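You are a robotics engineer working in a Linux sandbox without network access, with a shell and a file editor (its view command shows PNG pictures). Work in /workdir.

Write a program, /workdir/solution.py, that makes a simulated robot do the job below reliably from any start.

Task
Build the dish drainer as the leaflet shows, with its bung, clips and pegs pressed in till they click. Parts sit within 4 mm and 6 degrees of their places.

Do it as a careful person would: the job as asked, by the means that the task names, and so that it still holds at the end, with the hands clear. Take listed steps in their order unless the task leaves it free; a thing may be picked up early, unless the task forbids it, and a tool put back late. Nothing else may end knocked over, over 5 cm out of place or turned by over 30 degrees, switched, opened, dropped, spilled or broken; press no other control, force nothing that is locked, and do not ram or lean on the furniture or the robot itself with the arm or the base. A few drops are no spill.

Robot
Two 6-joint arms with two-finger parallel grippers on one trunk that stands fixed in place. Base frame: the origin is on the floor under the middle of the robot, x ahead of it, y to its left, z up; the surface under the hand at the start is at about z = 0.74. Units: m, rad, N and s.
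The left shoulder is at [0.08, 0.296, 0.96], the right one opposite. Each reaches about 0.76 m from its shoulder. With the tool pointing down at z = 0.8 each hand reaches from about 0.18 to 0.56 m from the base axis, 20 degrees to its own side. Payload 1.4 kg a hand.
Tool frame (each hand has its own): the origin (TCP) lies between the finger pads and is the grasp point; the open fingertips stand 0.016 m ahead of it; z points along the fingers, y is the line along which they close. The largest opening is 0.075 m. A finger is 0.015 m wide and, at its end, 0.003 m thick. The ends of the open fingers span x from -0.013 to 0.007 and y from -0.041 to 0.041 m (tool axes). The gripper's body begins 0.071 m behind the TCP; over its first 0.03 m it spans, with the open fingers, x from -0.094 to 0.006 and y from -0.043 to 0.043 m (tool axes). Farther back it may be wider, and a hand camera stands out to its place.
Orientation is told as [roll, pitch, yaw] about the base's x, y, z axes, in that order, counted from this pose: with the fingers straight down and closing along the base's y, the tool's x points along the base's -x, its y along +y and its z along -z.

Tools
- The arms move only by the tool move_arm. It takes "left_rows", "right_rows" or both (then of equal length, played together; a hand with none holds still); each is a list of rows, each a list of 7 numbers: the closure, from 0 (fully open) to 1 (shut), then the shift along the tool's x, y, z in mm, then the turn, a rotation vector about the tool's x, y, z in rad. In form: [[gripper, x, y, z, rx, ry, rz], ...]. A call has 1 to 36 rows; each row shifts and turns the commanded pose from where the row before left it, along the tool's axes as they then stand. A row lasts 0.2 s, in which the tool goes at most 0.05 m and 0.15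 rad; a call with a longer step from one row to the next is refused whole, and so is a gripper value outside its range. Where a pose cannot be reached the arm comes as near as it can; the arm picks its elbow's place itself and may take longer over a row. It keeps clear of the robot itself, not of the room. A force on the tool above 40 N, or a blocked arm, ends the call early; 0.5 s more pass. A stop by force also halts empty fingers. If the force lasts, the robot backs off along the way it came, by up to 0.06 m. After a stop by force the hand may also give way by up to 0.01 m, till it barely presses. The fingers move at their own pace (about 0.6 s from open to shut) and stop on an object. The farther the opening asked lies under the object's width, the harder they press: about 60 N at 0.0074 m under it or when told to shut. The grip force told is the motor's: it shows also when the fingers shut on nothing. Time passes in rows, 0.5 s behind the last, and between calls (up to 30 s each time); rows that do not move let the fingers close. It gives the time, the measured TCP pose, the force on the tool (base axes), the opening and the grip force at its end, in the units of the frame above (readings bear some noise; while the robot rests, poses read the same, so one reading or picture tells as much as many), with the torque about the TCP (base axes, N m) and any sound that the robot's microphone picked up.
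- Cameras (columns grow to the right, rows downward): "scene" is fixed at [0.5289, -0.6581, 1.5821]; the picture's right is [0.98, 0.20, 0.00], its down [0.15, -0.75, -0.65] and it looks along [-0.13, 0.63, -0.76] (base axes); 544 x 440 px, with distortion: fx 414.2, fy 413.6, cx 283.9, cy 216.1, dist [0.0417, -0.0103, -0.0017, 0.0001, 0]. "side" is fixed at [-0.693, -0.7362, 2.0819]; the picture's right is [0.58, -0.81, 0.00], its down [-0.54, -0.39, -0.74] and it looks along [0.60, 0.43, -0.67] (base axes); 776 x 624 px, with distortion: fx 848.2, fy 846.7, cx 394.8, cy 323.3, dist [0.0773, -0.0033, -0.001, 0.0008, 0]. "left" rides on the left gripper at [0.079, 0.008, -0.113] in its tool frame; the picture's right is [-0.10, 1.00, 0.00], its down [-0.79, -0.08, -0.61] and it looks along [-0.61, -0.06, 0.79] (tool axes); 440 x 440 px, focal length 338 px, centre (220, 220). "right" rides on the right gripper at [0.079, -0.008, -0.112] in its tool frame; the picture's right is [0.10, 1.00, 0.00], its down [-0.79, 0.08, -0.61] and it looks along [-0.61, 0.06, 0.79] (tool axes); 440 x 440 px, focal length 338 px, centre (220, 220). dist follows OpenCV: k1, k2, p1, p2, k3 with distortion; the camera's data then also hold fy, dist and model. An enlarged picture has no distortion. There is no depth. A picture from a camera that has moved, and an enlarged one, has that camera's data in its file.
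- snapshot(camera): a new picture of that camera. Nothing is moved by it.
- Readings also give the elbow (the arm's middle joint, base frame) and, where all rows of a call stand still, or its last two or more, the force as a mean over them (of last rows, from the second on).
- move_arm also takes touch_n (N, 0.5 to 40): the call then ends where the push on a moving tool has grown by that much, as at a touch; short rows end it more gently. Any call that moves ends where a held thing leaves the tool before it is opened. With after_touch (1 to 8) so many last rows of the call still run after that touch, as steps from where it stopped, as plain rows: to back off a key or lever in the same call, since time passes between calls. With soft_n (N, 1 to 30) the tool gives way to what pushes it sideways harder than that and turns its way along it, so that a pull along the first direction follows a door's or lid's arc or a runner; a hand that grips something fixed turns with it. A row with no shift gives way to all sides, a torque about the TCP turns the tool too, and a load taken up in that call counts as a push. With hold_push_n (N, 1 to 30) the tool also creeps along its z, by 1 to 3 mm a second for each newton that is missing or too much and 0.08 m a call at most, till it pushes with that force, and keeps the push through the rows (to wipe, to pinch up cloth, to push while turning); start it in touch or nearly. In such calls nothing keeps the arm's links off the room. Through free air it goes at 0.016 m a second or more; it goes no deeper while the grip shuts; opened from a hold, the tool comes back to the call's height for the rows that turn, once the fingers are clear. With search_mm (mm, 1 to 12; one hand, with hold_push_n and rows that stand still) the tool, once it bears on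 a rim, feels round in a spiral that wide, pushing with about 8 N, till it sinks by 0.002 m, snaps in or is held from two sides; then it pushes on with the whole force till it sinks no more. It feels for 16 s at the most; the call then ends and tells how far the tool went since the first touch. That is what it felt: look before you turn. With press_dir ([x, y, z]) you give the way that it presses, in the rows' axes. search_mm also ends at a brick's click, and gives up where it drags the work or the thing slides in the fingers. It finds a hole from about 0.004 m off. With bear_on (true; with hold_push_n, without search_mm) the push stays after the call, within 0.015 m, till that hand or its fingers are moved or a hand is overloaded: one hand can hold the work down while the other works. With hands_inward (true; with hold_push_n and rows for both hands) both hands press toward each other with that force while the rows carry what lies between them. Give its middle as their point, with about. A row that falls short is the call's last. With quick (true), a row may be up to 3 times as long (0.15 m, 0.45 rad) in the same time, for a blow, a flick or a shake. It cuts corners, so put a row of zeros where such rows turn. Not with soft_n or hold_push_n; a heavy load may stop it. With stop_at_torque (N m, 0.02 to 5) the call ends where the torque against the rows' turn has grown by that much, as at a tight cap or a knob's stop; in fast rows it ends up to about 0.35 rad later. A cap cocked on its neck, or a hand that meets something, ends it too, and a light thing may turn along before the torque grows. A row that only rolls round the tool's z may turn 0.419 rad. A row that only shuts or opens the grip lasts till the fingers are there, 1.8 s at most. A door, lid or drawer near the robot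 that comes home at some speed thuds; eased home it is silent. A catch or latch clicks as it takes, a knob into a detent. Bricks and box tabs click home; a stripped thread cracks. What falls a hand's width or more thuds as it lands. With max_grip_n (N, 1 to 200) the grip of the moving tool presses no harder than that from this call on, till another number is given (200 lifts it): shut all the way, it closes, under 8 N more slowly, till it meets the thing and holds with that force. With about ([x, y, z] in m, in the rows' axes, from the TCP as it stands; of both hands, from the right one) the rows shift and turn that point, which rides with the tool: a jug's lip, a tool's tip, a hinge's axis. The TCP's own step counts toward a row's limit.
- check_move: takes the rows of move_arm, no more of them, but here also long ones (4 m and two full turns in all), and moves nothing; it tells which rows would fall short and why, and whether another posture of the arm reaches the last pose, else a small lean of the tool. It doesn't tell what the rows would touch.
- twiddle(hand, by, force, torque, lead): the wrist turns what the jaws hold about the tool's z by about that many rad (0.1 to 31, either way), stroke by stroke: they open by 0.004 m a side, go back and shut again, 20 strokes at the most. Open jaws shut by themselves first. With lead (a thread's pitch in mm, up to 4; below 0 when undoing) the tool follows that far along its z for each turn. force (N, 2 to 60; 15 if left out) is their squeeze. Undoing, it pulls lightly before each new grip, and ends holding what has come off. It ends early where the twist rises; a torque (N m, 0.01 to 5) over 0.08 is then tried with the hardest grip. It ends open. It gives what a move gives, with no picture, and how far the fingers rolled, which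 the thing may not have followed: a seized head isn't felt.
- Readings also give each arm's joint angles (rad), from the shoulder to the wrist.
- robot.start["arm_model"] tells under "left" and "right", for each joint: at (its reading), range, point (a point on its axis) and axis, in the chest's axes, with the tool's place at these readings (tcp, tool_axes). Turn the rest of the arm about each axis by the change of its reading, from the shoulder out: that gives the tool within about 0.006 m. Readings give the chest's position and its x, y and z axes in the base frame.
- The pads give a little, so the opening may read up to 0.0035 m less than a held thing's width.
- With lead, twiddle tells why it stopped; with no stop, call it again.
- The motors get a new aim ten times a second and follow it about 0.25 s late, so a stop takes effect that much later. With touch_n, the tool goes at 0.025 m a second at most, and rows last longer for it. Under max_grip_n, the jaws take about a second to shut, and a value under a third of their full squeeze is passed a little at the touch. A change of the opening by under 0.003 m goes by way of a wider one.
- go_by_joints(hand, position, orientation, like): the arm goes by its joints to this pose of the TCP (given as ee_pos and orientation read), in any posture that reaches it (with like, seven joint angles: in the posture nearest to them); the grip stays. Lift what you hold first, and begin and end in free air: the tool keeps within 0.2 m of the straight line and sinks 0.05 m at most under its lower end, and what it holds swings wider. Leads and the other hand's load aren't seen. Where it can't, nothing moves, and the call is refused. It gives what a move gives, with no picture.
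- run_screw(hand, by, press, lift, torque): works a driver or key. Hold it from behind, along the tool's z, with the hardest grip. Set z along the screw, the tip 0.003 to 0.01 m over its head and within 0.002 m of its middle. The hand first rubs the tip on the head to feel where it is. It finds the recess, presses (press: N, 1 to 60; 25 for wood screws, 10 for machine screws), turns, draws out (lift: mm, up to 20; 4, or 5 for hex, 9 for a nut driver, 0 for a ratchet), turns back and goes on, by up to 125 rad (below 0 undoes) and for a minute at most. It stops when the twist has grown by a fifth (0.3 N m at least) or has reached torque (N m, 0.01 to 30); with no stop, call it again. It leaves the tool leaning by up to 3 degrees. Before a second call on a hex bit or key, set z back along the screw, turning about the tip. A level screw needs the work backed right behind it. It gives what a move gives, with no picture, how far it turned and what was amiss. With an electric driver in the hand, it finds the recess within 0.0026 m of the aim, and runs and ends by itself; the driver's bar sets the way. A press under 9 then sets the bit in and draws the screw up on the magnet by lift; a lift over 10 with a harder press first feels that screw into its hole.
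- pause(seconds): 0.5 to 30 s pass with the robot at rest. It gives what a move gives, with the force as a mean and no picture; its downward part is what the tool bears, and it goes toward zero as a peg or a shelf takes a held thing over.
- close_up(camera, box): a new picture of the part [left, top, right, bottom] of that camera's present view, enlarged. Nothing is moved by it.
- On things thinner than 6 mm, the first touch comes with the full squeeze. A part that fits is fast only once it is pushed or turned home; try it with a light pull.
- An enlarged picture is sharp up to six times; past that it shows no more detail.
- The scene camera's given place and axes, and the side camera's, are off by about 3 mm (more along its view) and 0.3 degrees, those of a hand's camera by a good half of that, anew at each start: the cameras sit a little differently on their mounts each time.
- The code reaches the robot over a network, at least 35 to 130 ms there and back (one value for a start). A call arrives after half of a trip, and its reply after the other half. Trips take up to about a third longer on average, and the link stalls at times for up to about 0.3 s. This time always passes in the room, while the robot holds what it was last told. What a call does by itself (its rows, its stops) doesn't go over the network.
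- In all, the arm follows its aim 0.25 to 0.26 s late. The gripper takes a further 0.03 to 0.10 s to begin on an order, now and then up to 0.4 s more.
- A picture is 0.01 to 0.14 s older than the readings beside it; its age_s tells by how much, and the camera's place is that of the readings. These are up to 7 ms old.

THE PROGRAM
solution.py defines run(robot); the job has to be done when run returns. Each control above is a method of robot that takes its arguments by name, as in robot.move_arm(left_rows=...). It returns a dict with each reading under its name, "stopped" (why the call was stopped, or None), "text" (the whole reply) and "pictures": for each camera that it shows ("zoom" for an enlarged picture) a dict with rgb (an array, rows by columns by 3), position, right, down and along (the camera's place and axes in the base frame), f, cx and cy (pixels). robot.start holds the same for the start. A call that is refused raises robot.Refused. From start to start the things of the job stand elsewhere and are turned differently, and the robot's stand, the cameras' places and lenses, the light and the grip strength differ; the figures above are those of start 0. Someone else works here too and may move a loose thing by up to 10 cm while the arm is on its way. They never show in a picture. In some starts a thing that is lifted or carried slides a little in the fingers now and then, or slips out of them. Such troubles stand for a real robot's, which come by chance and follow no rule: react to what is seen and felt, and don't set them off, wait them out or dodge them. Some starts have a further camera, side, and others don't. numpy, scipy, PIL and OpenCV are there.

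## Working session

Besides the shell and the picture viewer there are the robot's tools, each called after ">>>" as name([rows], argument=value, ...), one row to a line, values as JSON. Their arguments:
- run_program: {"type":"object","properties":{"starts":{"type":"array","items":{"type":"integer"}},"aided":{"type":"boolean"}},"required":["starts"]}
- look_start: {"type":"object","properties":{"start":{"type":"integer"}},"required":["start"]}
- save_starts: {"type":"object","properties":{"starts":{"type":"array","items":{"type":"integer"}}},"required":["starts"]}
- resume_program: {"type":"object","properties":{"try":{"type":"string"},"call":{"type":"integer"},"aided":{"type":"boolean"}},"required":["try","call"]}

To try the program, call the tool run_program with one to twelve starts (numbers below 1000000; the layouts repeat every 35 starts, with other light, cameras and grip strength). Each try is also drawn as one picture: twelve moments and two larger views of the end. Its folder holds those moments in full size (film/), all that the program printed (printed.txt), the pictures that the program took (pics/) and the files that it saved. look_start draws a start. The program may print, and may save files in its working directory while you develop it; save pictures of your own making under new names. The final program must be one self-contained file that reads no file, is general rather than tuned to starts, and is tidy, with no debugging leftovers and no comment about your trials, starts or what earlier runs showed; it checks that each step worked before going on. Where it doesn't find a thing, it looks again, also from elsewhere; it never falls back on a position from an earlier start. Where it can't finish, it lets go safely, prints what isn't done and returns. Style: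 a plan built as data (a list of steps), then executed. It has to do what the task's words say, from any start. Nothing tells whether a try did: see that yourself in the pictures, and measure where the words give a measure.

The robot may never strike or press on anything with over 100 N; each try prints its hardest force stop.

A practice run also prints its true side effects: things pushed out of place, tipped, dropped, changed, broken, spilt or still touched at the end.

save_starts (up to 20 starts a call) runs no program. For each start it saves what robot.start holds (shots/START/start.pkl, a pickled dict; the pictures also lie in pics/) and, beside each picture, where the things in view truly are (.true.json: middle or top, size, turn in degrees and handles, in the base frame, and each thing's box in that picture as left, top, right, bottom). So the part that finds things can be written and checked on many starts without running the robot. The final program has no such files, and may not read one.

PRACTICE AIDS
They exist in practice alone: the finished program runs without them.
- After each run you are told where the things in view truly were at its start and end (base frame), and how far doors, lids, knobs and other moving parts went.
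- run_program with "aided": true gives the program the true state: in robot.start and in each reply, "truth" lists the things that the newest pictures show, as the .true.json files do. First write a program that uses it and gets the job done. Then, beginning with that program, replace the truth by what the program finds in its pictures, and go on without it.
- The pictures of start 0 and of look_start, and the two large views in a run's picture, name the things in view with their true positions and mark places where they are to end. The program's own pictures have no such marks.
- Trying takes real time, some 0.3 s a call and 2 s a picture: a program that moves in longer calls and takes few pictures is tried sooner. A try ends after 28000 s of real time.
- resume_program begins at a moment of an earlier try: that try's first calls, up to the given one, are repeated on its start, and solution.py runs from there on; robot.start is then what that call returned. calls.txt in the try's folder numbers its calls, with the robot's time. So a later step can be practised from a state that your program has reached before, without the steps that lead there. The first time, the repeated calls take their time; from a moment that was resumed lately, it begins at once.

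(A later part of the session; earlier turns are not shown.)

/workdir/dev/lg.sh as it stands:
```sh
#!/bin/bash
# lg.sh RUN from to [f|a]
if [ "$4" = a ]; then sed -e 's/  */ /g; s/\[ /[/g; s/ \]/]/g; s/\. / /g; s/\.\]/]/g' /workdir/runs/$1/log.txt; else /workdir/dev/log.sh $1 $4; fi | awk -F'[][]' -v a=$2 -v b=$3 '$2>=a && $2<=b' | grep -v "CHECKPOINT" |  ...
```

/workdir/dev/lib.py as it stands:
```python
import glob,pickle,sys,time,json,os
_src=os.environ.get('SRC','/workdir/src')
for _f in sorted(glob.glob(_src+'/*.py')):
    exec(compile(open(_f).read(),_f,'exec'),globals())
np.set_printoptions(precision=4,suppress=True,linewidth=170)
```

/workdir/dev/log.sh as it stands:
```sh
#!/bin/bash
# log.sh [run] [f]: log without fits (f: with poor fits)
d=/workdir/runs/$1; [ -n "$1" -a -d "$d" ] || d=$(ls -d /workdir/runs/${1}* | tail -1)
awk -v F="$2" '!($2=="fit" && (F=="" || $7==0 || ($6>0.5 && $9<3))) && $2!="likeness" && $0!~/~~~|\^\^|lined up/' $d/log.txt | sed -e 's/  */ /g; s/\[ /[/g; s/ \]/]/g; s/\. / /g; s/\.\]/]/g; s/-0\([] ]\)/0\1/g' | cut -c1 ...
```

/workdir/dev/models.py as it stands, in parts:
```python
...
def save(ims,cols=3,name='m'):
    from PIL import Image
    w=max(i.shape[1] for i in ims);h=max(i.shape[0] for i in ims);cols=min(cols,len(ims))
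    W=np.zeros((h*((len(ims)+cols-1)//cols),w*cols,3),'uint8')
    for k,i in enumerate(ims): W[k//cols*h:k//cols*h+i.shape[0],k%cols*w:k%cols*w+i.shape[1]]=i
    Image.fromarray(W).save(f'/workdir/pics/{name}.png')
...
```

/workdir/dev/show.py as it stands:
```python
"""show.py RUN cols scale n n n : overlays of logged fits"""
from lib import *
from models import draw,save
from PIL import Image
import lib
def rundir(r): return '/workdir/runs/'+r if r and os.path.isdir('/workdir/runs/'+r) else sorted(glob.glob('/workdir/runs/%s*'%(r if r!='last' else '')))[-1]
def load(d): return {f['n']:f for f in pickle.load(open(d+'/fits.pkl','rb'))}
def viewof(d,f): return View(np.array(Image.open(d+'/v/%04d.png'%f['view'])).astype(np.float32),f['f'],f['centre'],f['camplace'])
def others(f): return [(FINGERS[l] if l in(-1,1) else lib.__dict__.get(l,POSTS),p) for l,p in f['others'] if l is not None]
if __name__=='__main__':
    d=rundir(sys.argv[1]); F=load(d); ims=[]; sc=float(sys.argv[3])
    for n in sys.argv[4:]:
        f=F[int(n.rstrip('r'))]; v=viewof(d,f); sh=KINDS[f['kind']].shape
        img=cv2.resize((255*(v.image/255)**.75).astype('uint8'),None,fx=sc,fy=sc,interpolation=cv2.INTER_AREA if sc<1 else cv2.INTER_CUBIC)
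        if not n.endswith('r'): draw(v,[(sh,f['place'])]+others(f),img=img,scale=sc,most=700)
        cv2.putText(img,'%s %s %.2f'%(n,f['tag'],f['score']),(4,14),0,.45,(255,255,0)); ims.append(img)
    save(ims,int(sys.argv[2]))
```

```bash
cd /workdir/dev; python show.py 035_start22 4 0.8 770r 772r 775r 784r; cp ../pics/m.png /tmp/a.png; python show.py 035_start27 4 0.8 457r 458r; cp ../pics/m.png /tmp/b.png;  python show.py 035_start31 4 0.8 308r 309r; python -c "
from PIL import Image
ims=[Image.open(f).convert('RGB') for f in ('/tmp/a.png','/tmp/b.png','/workdir/pics/m.png')]
W=Image.new('RGB',(1750,720)); W.paste(ims[0],(0,0)); W.paste(ims[1].crop((0,0,720,360)),(0,360)); W.paste(ims[2].crop((0,0,720,360)),(740,360)); W.save('/workdir/pics/m.png')"; cd ..; grep -a "=====" runs/035_start27/log.txt | sed -n 8,14p;  grep -a "=====" runs/035_start31/log.txt | sed -n 5,9p; grep -a "=====" runs/035_start22/log.txt | tail -3; dev/lg.sh 035_start26 454 480 a | grep -a "TROUBLE\|=====\|missing\|>>"
```

```text
[274] ===== rod3 left cost 1.0 [0. 0. 1.] lean 0 
[298] ===== long_clip1 right cost 1.5 [ 0.  0. 17.] lean 20 
[335] ===== long_clip0 left cost 1.3 [ 0.  0. 17.] lean 20 
[367] ===== rod4 left cost 2.7 [0. 0. 1.] lean 16 
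[394] ===== rod5 left cost 3.4 [0. 0. 1.] lean 12 
[418] ===== rod6 left cost 15.9 [0. 0. 5.] lean 48 relay
[439] ===== rod6 left cost 2.5 [0. 0. 1.] lean 1 
[209] ===== rod5 left cost 0.9 [ 0. 20.  1.] lean 0 
[245] ===== rod0 left cost 0.9 [0. 0. 1.] lean 0 
[293] ===== rod1 left cost 0.8 [0. 0. 1.] lean 0 
[313] ===== rod1 left cost 1.4 [ 0. 20.  1.] lean 15 
[360] ===== rod2 left cost 1.1 [0. 0. 1.] lean 0 
[771] ===== peg1 right cost 1.1 [ 0.  0. 80.] lean 30 
[797] ===== peg0 right cost 1.0 [ 0.  0. 80.] lean 30 
[948] ===== peg3 right cost 1.0 [ 0.  0. 80.] lean 30 
[468] missing []
```

View /workdir/pics/m.png

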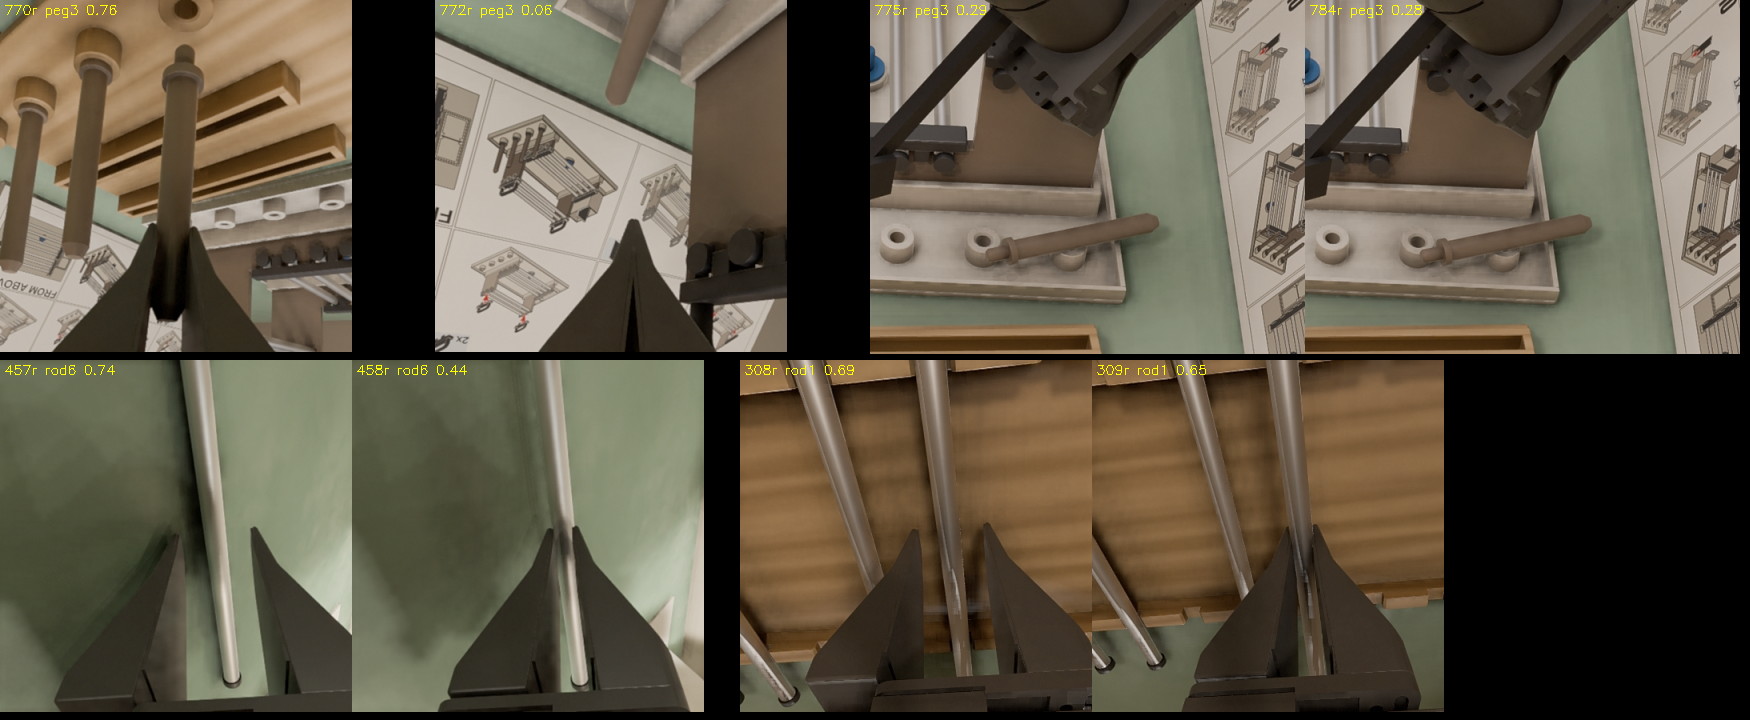

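```bash
cd /workdir; dev/lg.sh 035_start25 0 130 a | grep -a "handle\|TROUBLE\|=====\|missing\|>>" | cut -c1-120 | head -40; python -c "
from PIL import Image
import glob
fs=sorted(glob.glob('runs/035_start25/film/*.png')); print([f[-10:] for f in fs])
ims=[Image.open(fs[i]).convert('RGB').crop((80,0,560,400)) for i in (0,2,3,5,7,11)]
W=Image.new('RGB',(480*3,800)); [W.paste(im,(i%3*480,i//3*400)) for i,im in enumerate(ims)]; W.save('pics/m.png')"
```

```text
[48] fit 41 scene handle_clip0 0.75 500 sur 1.9 e0.72 [1.6 0.3 -0.5] [-0.1 0.1 -9.1]
[49] fit 42 scene handle_clip1 0.35 500 sur 0.7 e0.28 [-0.4 -2 0.1] [0.2 -0.1 -1]
[50] fit 43 scene handle_clip1 0.31 500 sur 3.5 e0.16 [1.5 -0.6 3.9] [-0.3 -0.3 -8.3]
[51] fit 44 scene handle_clip1 0.19 500 sur 2.4 e0.12 [0.2 -0.1 -2.1] [-0.2 -0.3 3.8]
[57] fit 49 scene handle_clip1 0.30 500 sur 6.3 e0.06 [-13.7 41.6 7.2] [-16.1 0.2 3]
[58] fit 50 scene handle_clip1 0.21 500 sur 1.9 e0.00 [-10.7 22 11.4] [-1.4 2.4 1.2]
[59] fit 51 scene handle_clip1 0.10 500 sur 5.1 e0.07 [-5.9 -42 5.3] [6.4 -1.3 0.7]
[60] fit 52 scene handle_clip1 0.21 500 sur 4.5 e0.01 [-5.7 24.4 12.5] [-2.5 8.8 17.4]
[72] fit 63 side handle_clip1 0.13 150 sur 2.3 e0.17 [10.8 -20.2 10.3] [-8.2 -5.1 -7.3]
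[73] fit 64 side handle_clip1 0.00 0 sur 4.3 e0.25 [1 8.8 1.5] [-0.2 -0.5 4.3]
[74] fit 65 side handle_clip1 0.10 124 sur 2.1 e0.06 [-0 -13.1 0.5] [1.8 -1.6 -5]
[76] fit 66 side handle_clip1 0.17 96 sur 2.8 e0.16 [15 -12.1 3.1] [-9.9 6 -14.3]
[77] fit 67 side handle_clip1 0.16 121 sur 3.9 e0.17 [4.3 35.8 13.4] [-9.4 6.2 1.2]
[78] fit 68 side handle_clip1 0.12 78 sur 2.1 e0.14 [14.2 4.5 0.5] [-0.1 2.9 2.7]
[80] fit 69 side handle_clip1 0.48 253 sur 1.5 e0.06 [-0.4 -7.6 3] [-1.6 1.9 4.7]
[81] fit 70 side handle_clip1 0.08 433 sur 1.8 e0.00 [11.4 -4 7.5] [2.7 -4.6 0.6]
[82] fit 71 side handle_clip1 0.19 113 sur 1.5 e0.16 [0.6 -4.6 1.6] [1.4 4.7 1.3]
[83] fit 72 side handle_clip1 0.14 222 sur 4.3 e0.01 [-9 -26.7 5.8] [1.6 -4.3 1.6]
[92] fit 74 right handle_clip1 0.18 242 sur 1.6 e0.16 [-4.5 23.4 0.7] [-0.4 0.7 0.4]
[93] fit 75 right handle_clip1 0.14 228 sur 1.5 e0.09 [10.3 -12.2 -6.2] [3.2 -0 4]
[94] fit 76 right handle_clip1 0.27 137 sur 1.3 e0.16 [2 -13.1 -11.7] [4 -2.2 5]
[101] missing ['handle_clip1']
[101] ===== bung0 right cost 1.0 [0 0 22] lean 0 
[123] >> ['heard: snap']
[128] ===== side0 left cost 3.0 [30 0 75] lean 60 
['/00_0s.png', '01_36s.png', '02_84s.png', '3_120s.png', '4_176s.png', '5_258s.png', '6_413s.png', '7_579s.png', '8_714s.png', '9_840s.png', '_1015s.png', '_1131s.png']
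```

View /workdir/pics/m.png

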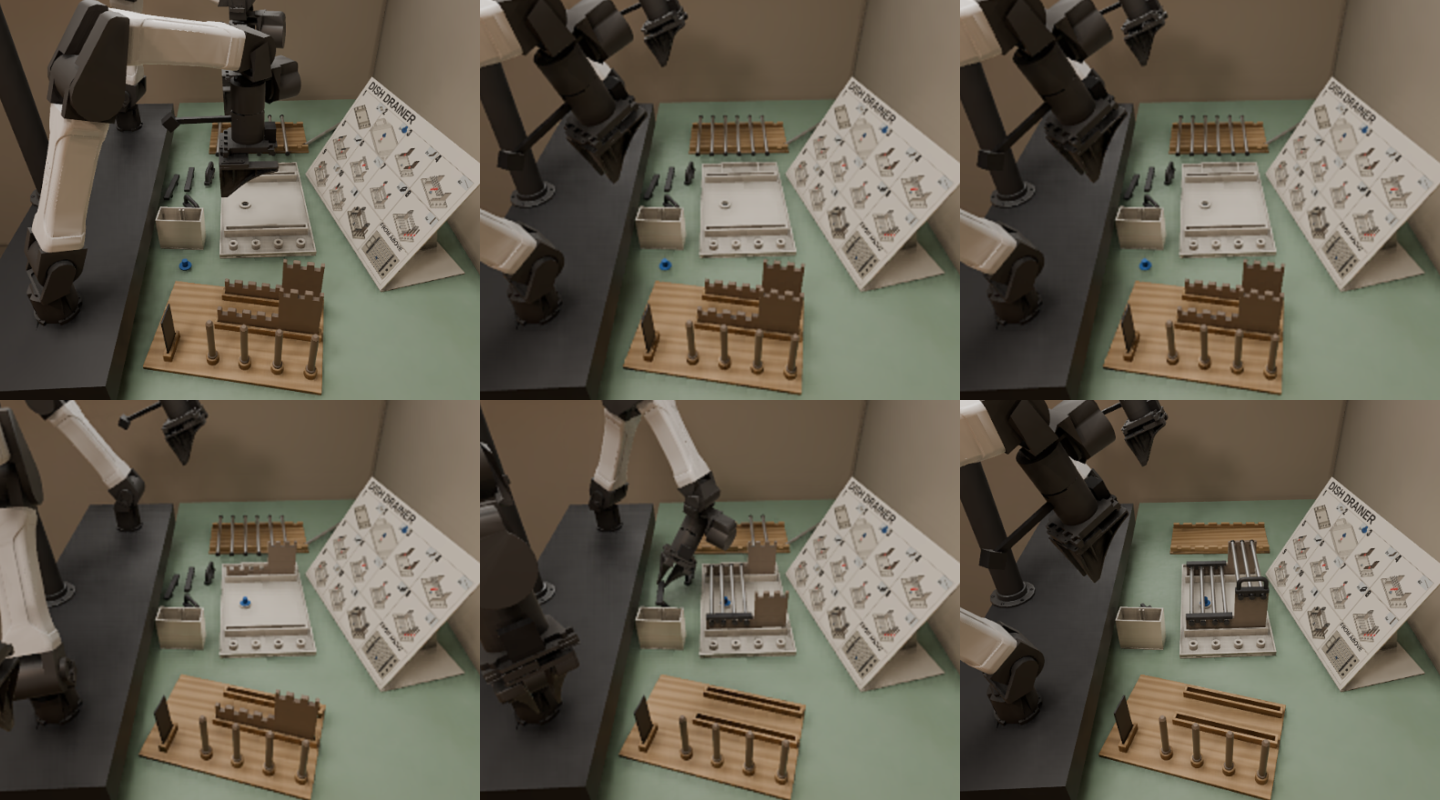

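```bash
cd /workdir; dev/lg.sh 035_start14 30 90 a | grep -a "clip\|missing" | cut -c1-100 | head -40; sed -n '84,101p' runs/035_start25/calls.txt | tr '\n' ';'; cd dev; python show.py 035_start25 4 0.8 42 69 74 75;
```

```text
[53] fit 46 scene handle_clip0 0.73 461 sur 1.8 e0.69 [-8 1 -1.8] [-0 0.1 -5.9]
[82] fit 52 left long_clip0 0.73 493 sur 0.7 e0.39 [3.1 0.2 -1.3] [-0.2 -0.1 0.6]
[84] missing ['handle_clip1', 'long_clip1']
84 110.5 s close_up;85 113.9 s move_arm;86 114.0 s snapshot;87 116.8 s move_arm;88 116.9 s snapshot;89 120.3 s move_arm;90 123.8 s move_arm;91 123.9 s snapshot;92 124.1 s close_up;93 125.0 s close_up;94 125.9 s close_up;95 129.6 s move_arm;96 129.7 s snapshot;97 133.7 s move_arm;98 136.9 s move_arm;99 137.0 s snapshot;100 139.6 s move_arm;101 139.7 s snapshot;
```

View /workdir/pics/m.png

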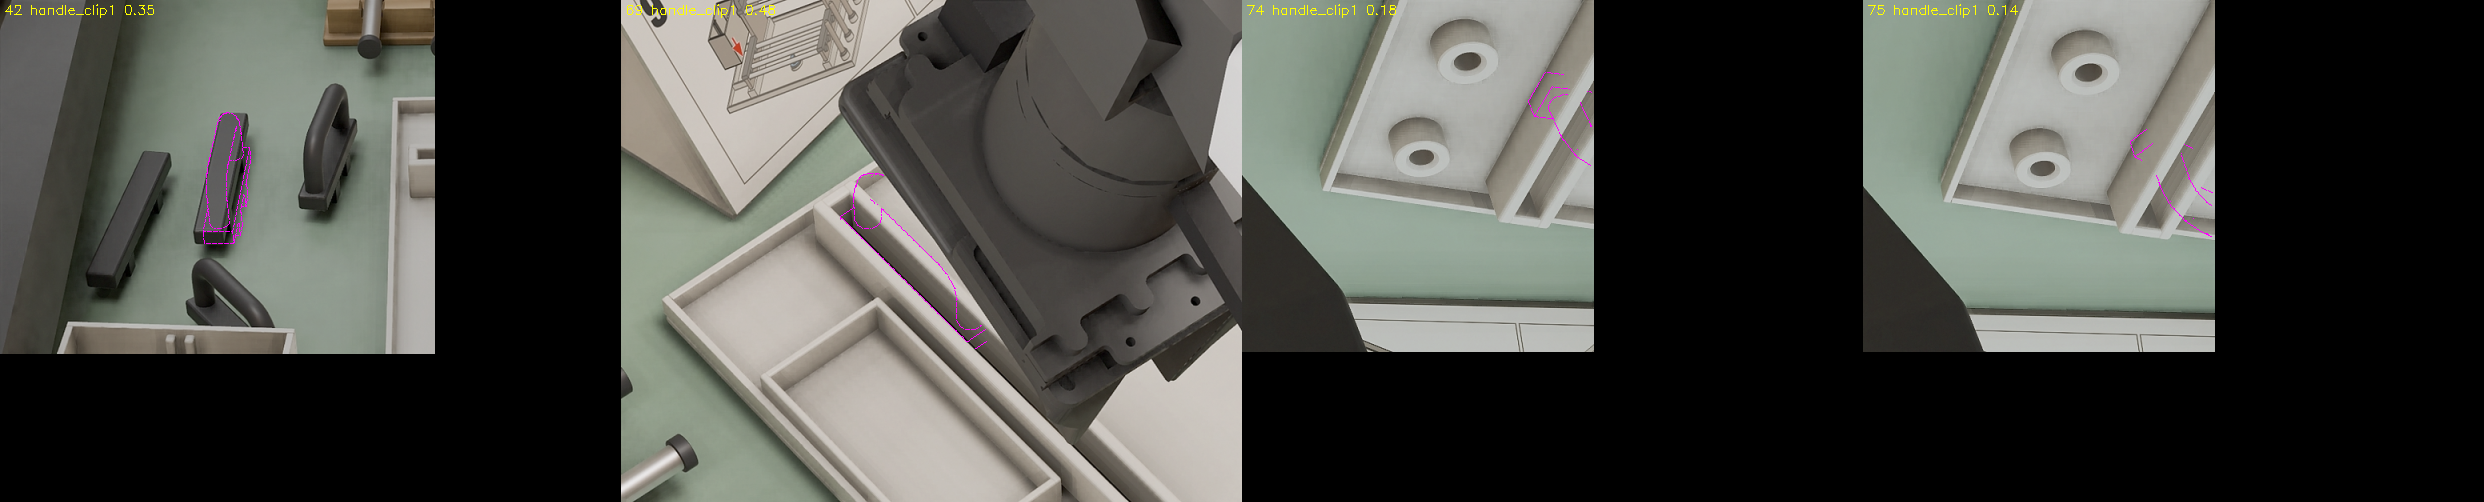

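```bash
cd /workdir; ls runs/035_start14/pics | grep png | sed -n 1,60p | tr '\n' ' '; sed -n '50,84p' runs/035_start14/calls.txt | awk '{printf "%s:%s ",$1,$4}'; dev/lg.sh 035_start14 330 600 a | grep -av " fit " | cut -c1-130 | head -70
```

```text
000_left.png 000_right.png 000_scene.png 000_side.png 004_zoom.png 005_zoom.png 006_zoom.png 007_zoom.png 009_zoom.png 010_zoom.png 011_zoom.png 012_zoom.png 014_zoom.png 015_zoom.png 016_zoom.png 017_zoom.png 020_left.png 021_left.png 025_zoom.png 027_left.png 030_zoom.png 031_zoom.png 035_left.png 039_right.png 040_right.png 044_right.png 046_zoom.png 049_zoom.png 050_zoom.png 053_zoom.png 056_zoom.png 057_zoom.png 058_zoom.png 059_zoom.png 061_zoom.png 062_zoom.png 063_zoom.png 065_zoom.png 066_zoom.png 067_zoom.png 068_zoom.png 070_zoom.png 071_zoom.png 072_zoom.png 073_zoom.png 074_zoom.png 076_zoom.png 077_zoom.png 079_zoom.png 080_zoom.png 082_zoom.png 084_zoom.png 085_zoom.png 086_zoom.png 089_right.png 091_right.png 094_right.png 096_right.png 1001_zoom.png 1002_right.png 50:close_up 51:close_up 52:close_up 53:close_up 54:close_up 55:close_up 56:close_up 57:close_up 58:close_up 59:close_up 60:close_up 61:close_up 62:close_up 63:move_arm 64:close_up 65:close_up 66:close_up 67:move_arm 68:close_up 69:close_up 70:close_up 71:move_arm 72:snapshot 73:move_arm 74:snapshot 75:move_arm 76:snapshot 77:move_arm 78:snapshot 79:move_arm 80:move_arm 81:snapshot 82:close_up 83:move_arm 84:snapshot [334] left True 0.3 1.2 [-0.2 -0.2 1] [-0 -0.2 0.1]
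[334] TROUBLE no long clip is within reach
[359] likeness 0.44
[359] missing ['handle_clip1']
[359] ===== long_clip1 left cost 1.2 [0 0 17] lean 10 
[363] TROUBLE the long clip is not where it was
[375] likeness 0.25
[375] missing ['handle_clip1']
[375] ===== long_clip1 left cost 1.5 [0 0 17] lean 10 
[382] at grip [-1.3 1 -1.2] [-0.4 0.4 0.2] short 0.0
[383] closed gap 14.0 53.9 [-1.1 0.3 -1.8] [-0.2 0.4 0.2]
[387] in hand [11.8 -0.2 1.4] [-0 0.6 -0.1] gap 14.0
[387] TROUBLE no way to seat the long clip as it is held
[392] line up [1.1 1.4 6.5] [0.1 0.3 -0.1]
[394] down [1.2 1.7 -0.5] [0.4 -0 -0.2]
[396] home? True 2.0 -0.4 [1 1.6 -0.4] [0.3 0.1 -0.2]
[399] left True 0.5 0.9 [0.1 0.3 0.2] [0.3 0.8 -0.2]
[406] missing ['handle_clip1']
[406] ===== long_clip1 left cost 1.2 [0 0 17] lean 11 
[413] at grip [0.1 -0.2 2.4] [0 1.1 -0] short 0.0
[414] closed gap 13.9 54.3 [-0.1 0 1.8] [-0.1 1.1 0.1]
[416] in hand [0.3 -0 -2.3] [-0 -1.6 -0.1] gap 13.9
[422] line up [2.9 -0 12.9] [11.7 -0.6 0.2]
[425] line up [-0.5 -0.8 15.5] [12.1 -0.2 -0.1]
[427] rest [-1.6 -0.7 8] [12.4 0.3 -0]
[428] drawn [-2.5 5.5 6.9] [13.3 0.5 0.3]
[429] righted [0.4 4.5 6.1] [1.2 -0.2 0.4]
[431] upright [0.6 -0.1 4.8] [0.3 -0.2 -0]
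[431] [0.6 -0.6 4.8] [0 -0.2 -0]
[432] down [1.2 -0.1 0.3] [0.2 -0 -0.1]
[433] push 8 [1.1 -0.2 -1.5] [0.3 -0 -0.1]
[434] push 12 [0.7 -0.5 -3.1] [0.2 -0 -0.1]
[435] push 16 [0.9 0.2 -4.1] [0.3 0.1 0]
[436] push 21 [0.5 -0.7 -5.7] [0.3 0.1 -0.2]
[437] push 27 [-1.5 0.4 -8.3] [0.5 0.5 -0]
[440] in hand [1 -0.1 -1.6] [-0.1 -2.5 -0] gap 13.8
[445] line up [-0.2 -1.4 16.4] [12 -0.2 -0]
[447] rest [-1.3 -1 8.1] [12.4 0.2 -0.1]
[448] drawn [-1.9 6.5 7.9] [13.5 0.3 0.2]
[449] righted [0.9 5.5 7.6] [1.3 -0.1 0.3]
[451] upright [1.2 0.1 6.5] [1.4 -0.1 -0]
[451] [1.2 -0.3 6.5] [0.1 -0.1 -0]
[453] upright [1.2 0.1 6.6] [1.5 -0.1 0]
[453] [1.2 -0.4 6.6] [0.1 -0.1 0]
[455] upright [1.5 0.5 6.3] [1.2 -0.2 0.1]
[455] [1.5 -0.6 6.3] [0.1 -0.2 0.1]
[457] down [1.4 -0 -0.1] [1.1 -0.5 -0.2]
[458] push 8 [0.8 -0.2 -1.7] [0.9 -0.2 -0.4]
[459] push 12 [0.5 -0.3 -2.5] [0.9 -0.2 -0.4]
[460] push 16 [0.1 0.1 -4] [1.2 -0.2 -0.3]
[461] push 21 [-0.2 -0 -5] [1.2 -0.1 -0.4]
[462] push 27 [-1.7 1 -7.2] [1.4 0.3 -0.4]
[465] in hand [1 -0.2 -1] [-0.1 -2.9 0] gap 13.8
[470] line up [-1.8 -2.1 16.5] [11.7 0.2 -0]
[473] line up [-0.6 -2.3 16.5] [11.9 -0 -0.2]
[475] rest [-0.8 -1.9 8.4] [11.8 -0.1 -0.2]
[476] drawn [-1.5 6.9 7.6] [13.4 0.2 0.2]
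[477] righted [0.6 5.8 7.6] [1.1 -0.1 0.3]
[479] upright [0.4 0.8 6.9] [2.4 -0.3 0]
[479] [0.4 0.9 6.9] [-0.1 -0.3 0]
[480] down [1.5 -0.1 0.3] [2.5 -0.5 0.1]
[481] push 8 [1.3 -0.2 -0.9] [2.4 -0.2 -0.1]
[482] push 12 [1.3 -0.6 -1.6] [2.4 -0.5 -0]
[483] push 16 [0.7 -0.4 -2.9] [2.5 -0.3 -0]
[484] push 21 [0.3 -0.5 -4.2] [2.6 -0.2 -0.1]
[485] push 27 [-1.6 0.5 -6.8] [2.9 0.2 -0]
[488] in hand [1.1 -0.2 -0.5] [-0.1 -2.9 0] gap 13.8
[493] line up [-1.2 -1.7 15.5] [11.8 0.2 0.1]
[496] line up [-0.9 -0.9 16] [12 0.2 -0.1]
[498] rest [0.3 -2.8 8.2] [12.1 -0.3 -0.1]
```

```bash
cd /workdir && df -h . | tail -1 && wc -l src/*.py && ls runs | tail -30 && ls dev
```

```text
/dev/vda        252G   44G   38G  54% /
   200 src/a_math.py
   104 src/b_geom.py
    96 src/c_parts.py
   108 src/c_qkinds.py
   247 src/d_vision.py
    80 src/d_wfind.py
   156 src/e_belief.py
   206 src/f_arm.py
   244 src/g_cell.py
   119 src/h_space.py
   206 src/i_survey.py
    92 src/j_grasp.py
    52 src/k_plan.py
   152 src/k_rmoves.py
   295 src/l_hands.py
    89 src/l_mcheck.py
   148 src/m_job.py
  2594 total
031_start9
032_start10
032_start16
032_start21
032_start7
033_start15
034_start11
034_start12
034_start14
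034_start18
034_start2
034_start20
034_start22
034_start3
034_start6
034_start7
034_start8
034_start9
035_start14
035_start22
035_start24
035_start25
035_start26
035_start27
035_start28
035_start29
035_start3
035_start30
035_start31
035_start32
__pycache__
base.py
build.py
cmp.py
darm.py
devrun.py
ed.py
fix.pkl
full.py
lg.sh
lib.py
log.sh
models.py
mont.py
off.py
pp.sh
refit.py
show.py
sum.sh
t_b1.py
t_cal.py
t_clear.py
t_conf.py
t_end.py
t_err.py
t_feat.py
t_find.py
t_guess.py
t_hold.py
t_lay.py
t_map.py
t_meet.py
t_now.py
t_one.py
t_park.py
t_plan.py
t_pop.py
t_rod.py
t_route.py
t_self.py
t_self2.py
t_slip.py
t_trunk.py
t_why.py
t_x.py
tr.py
```

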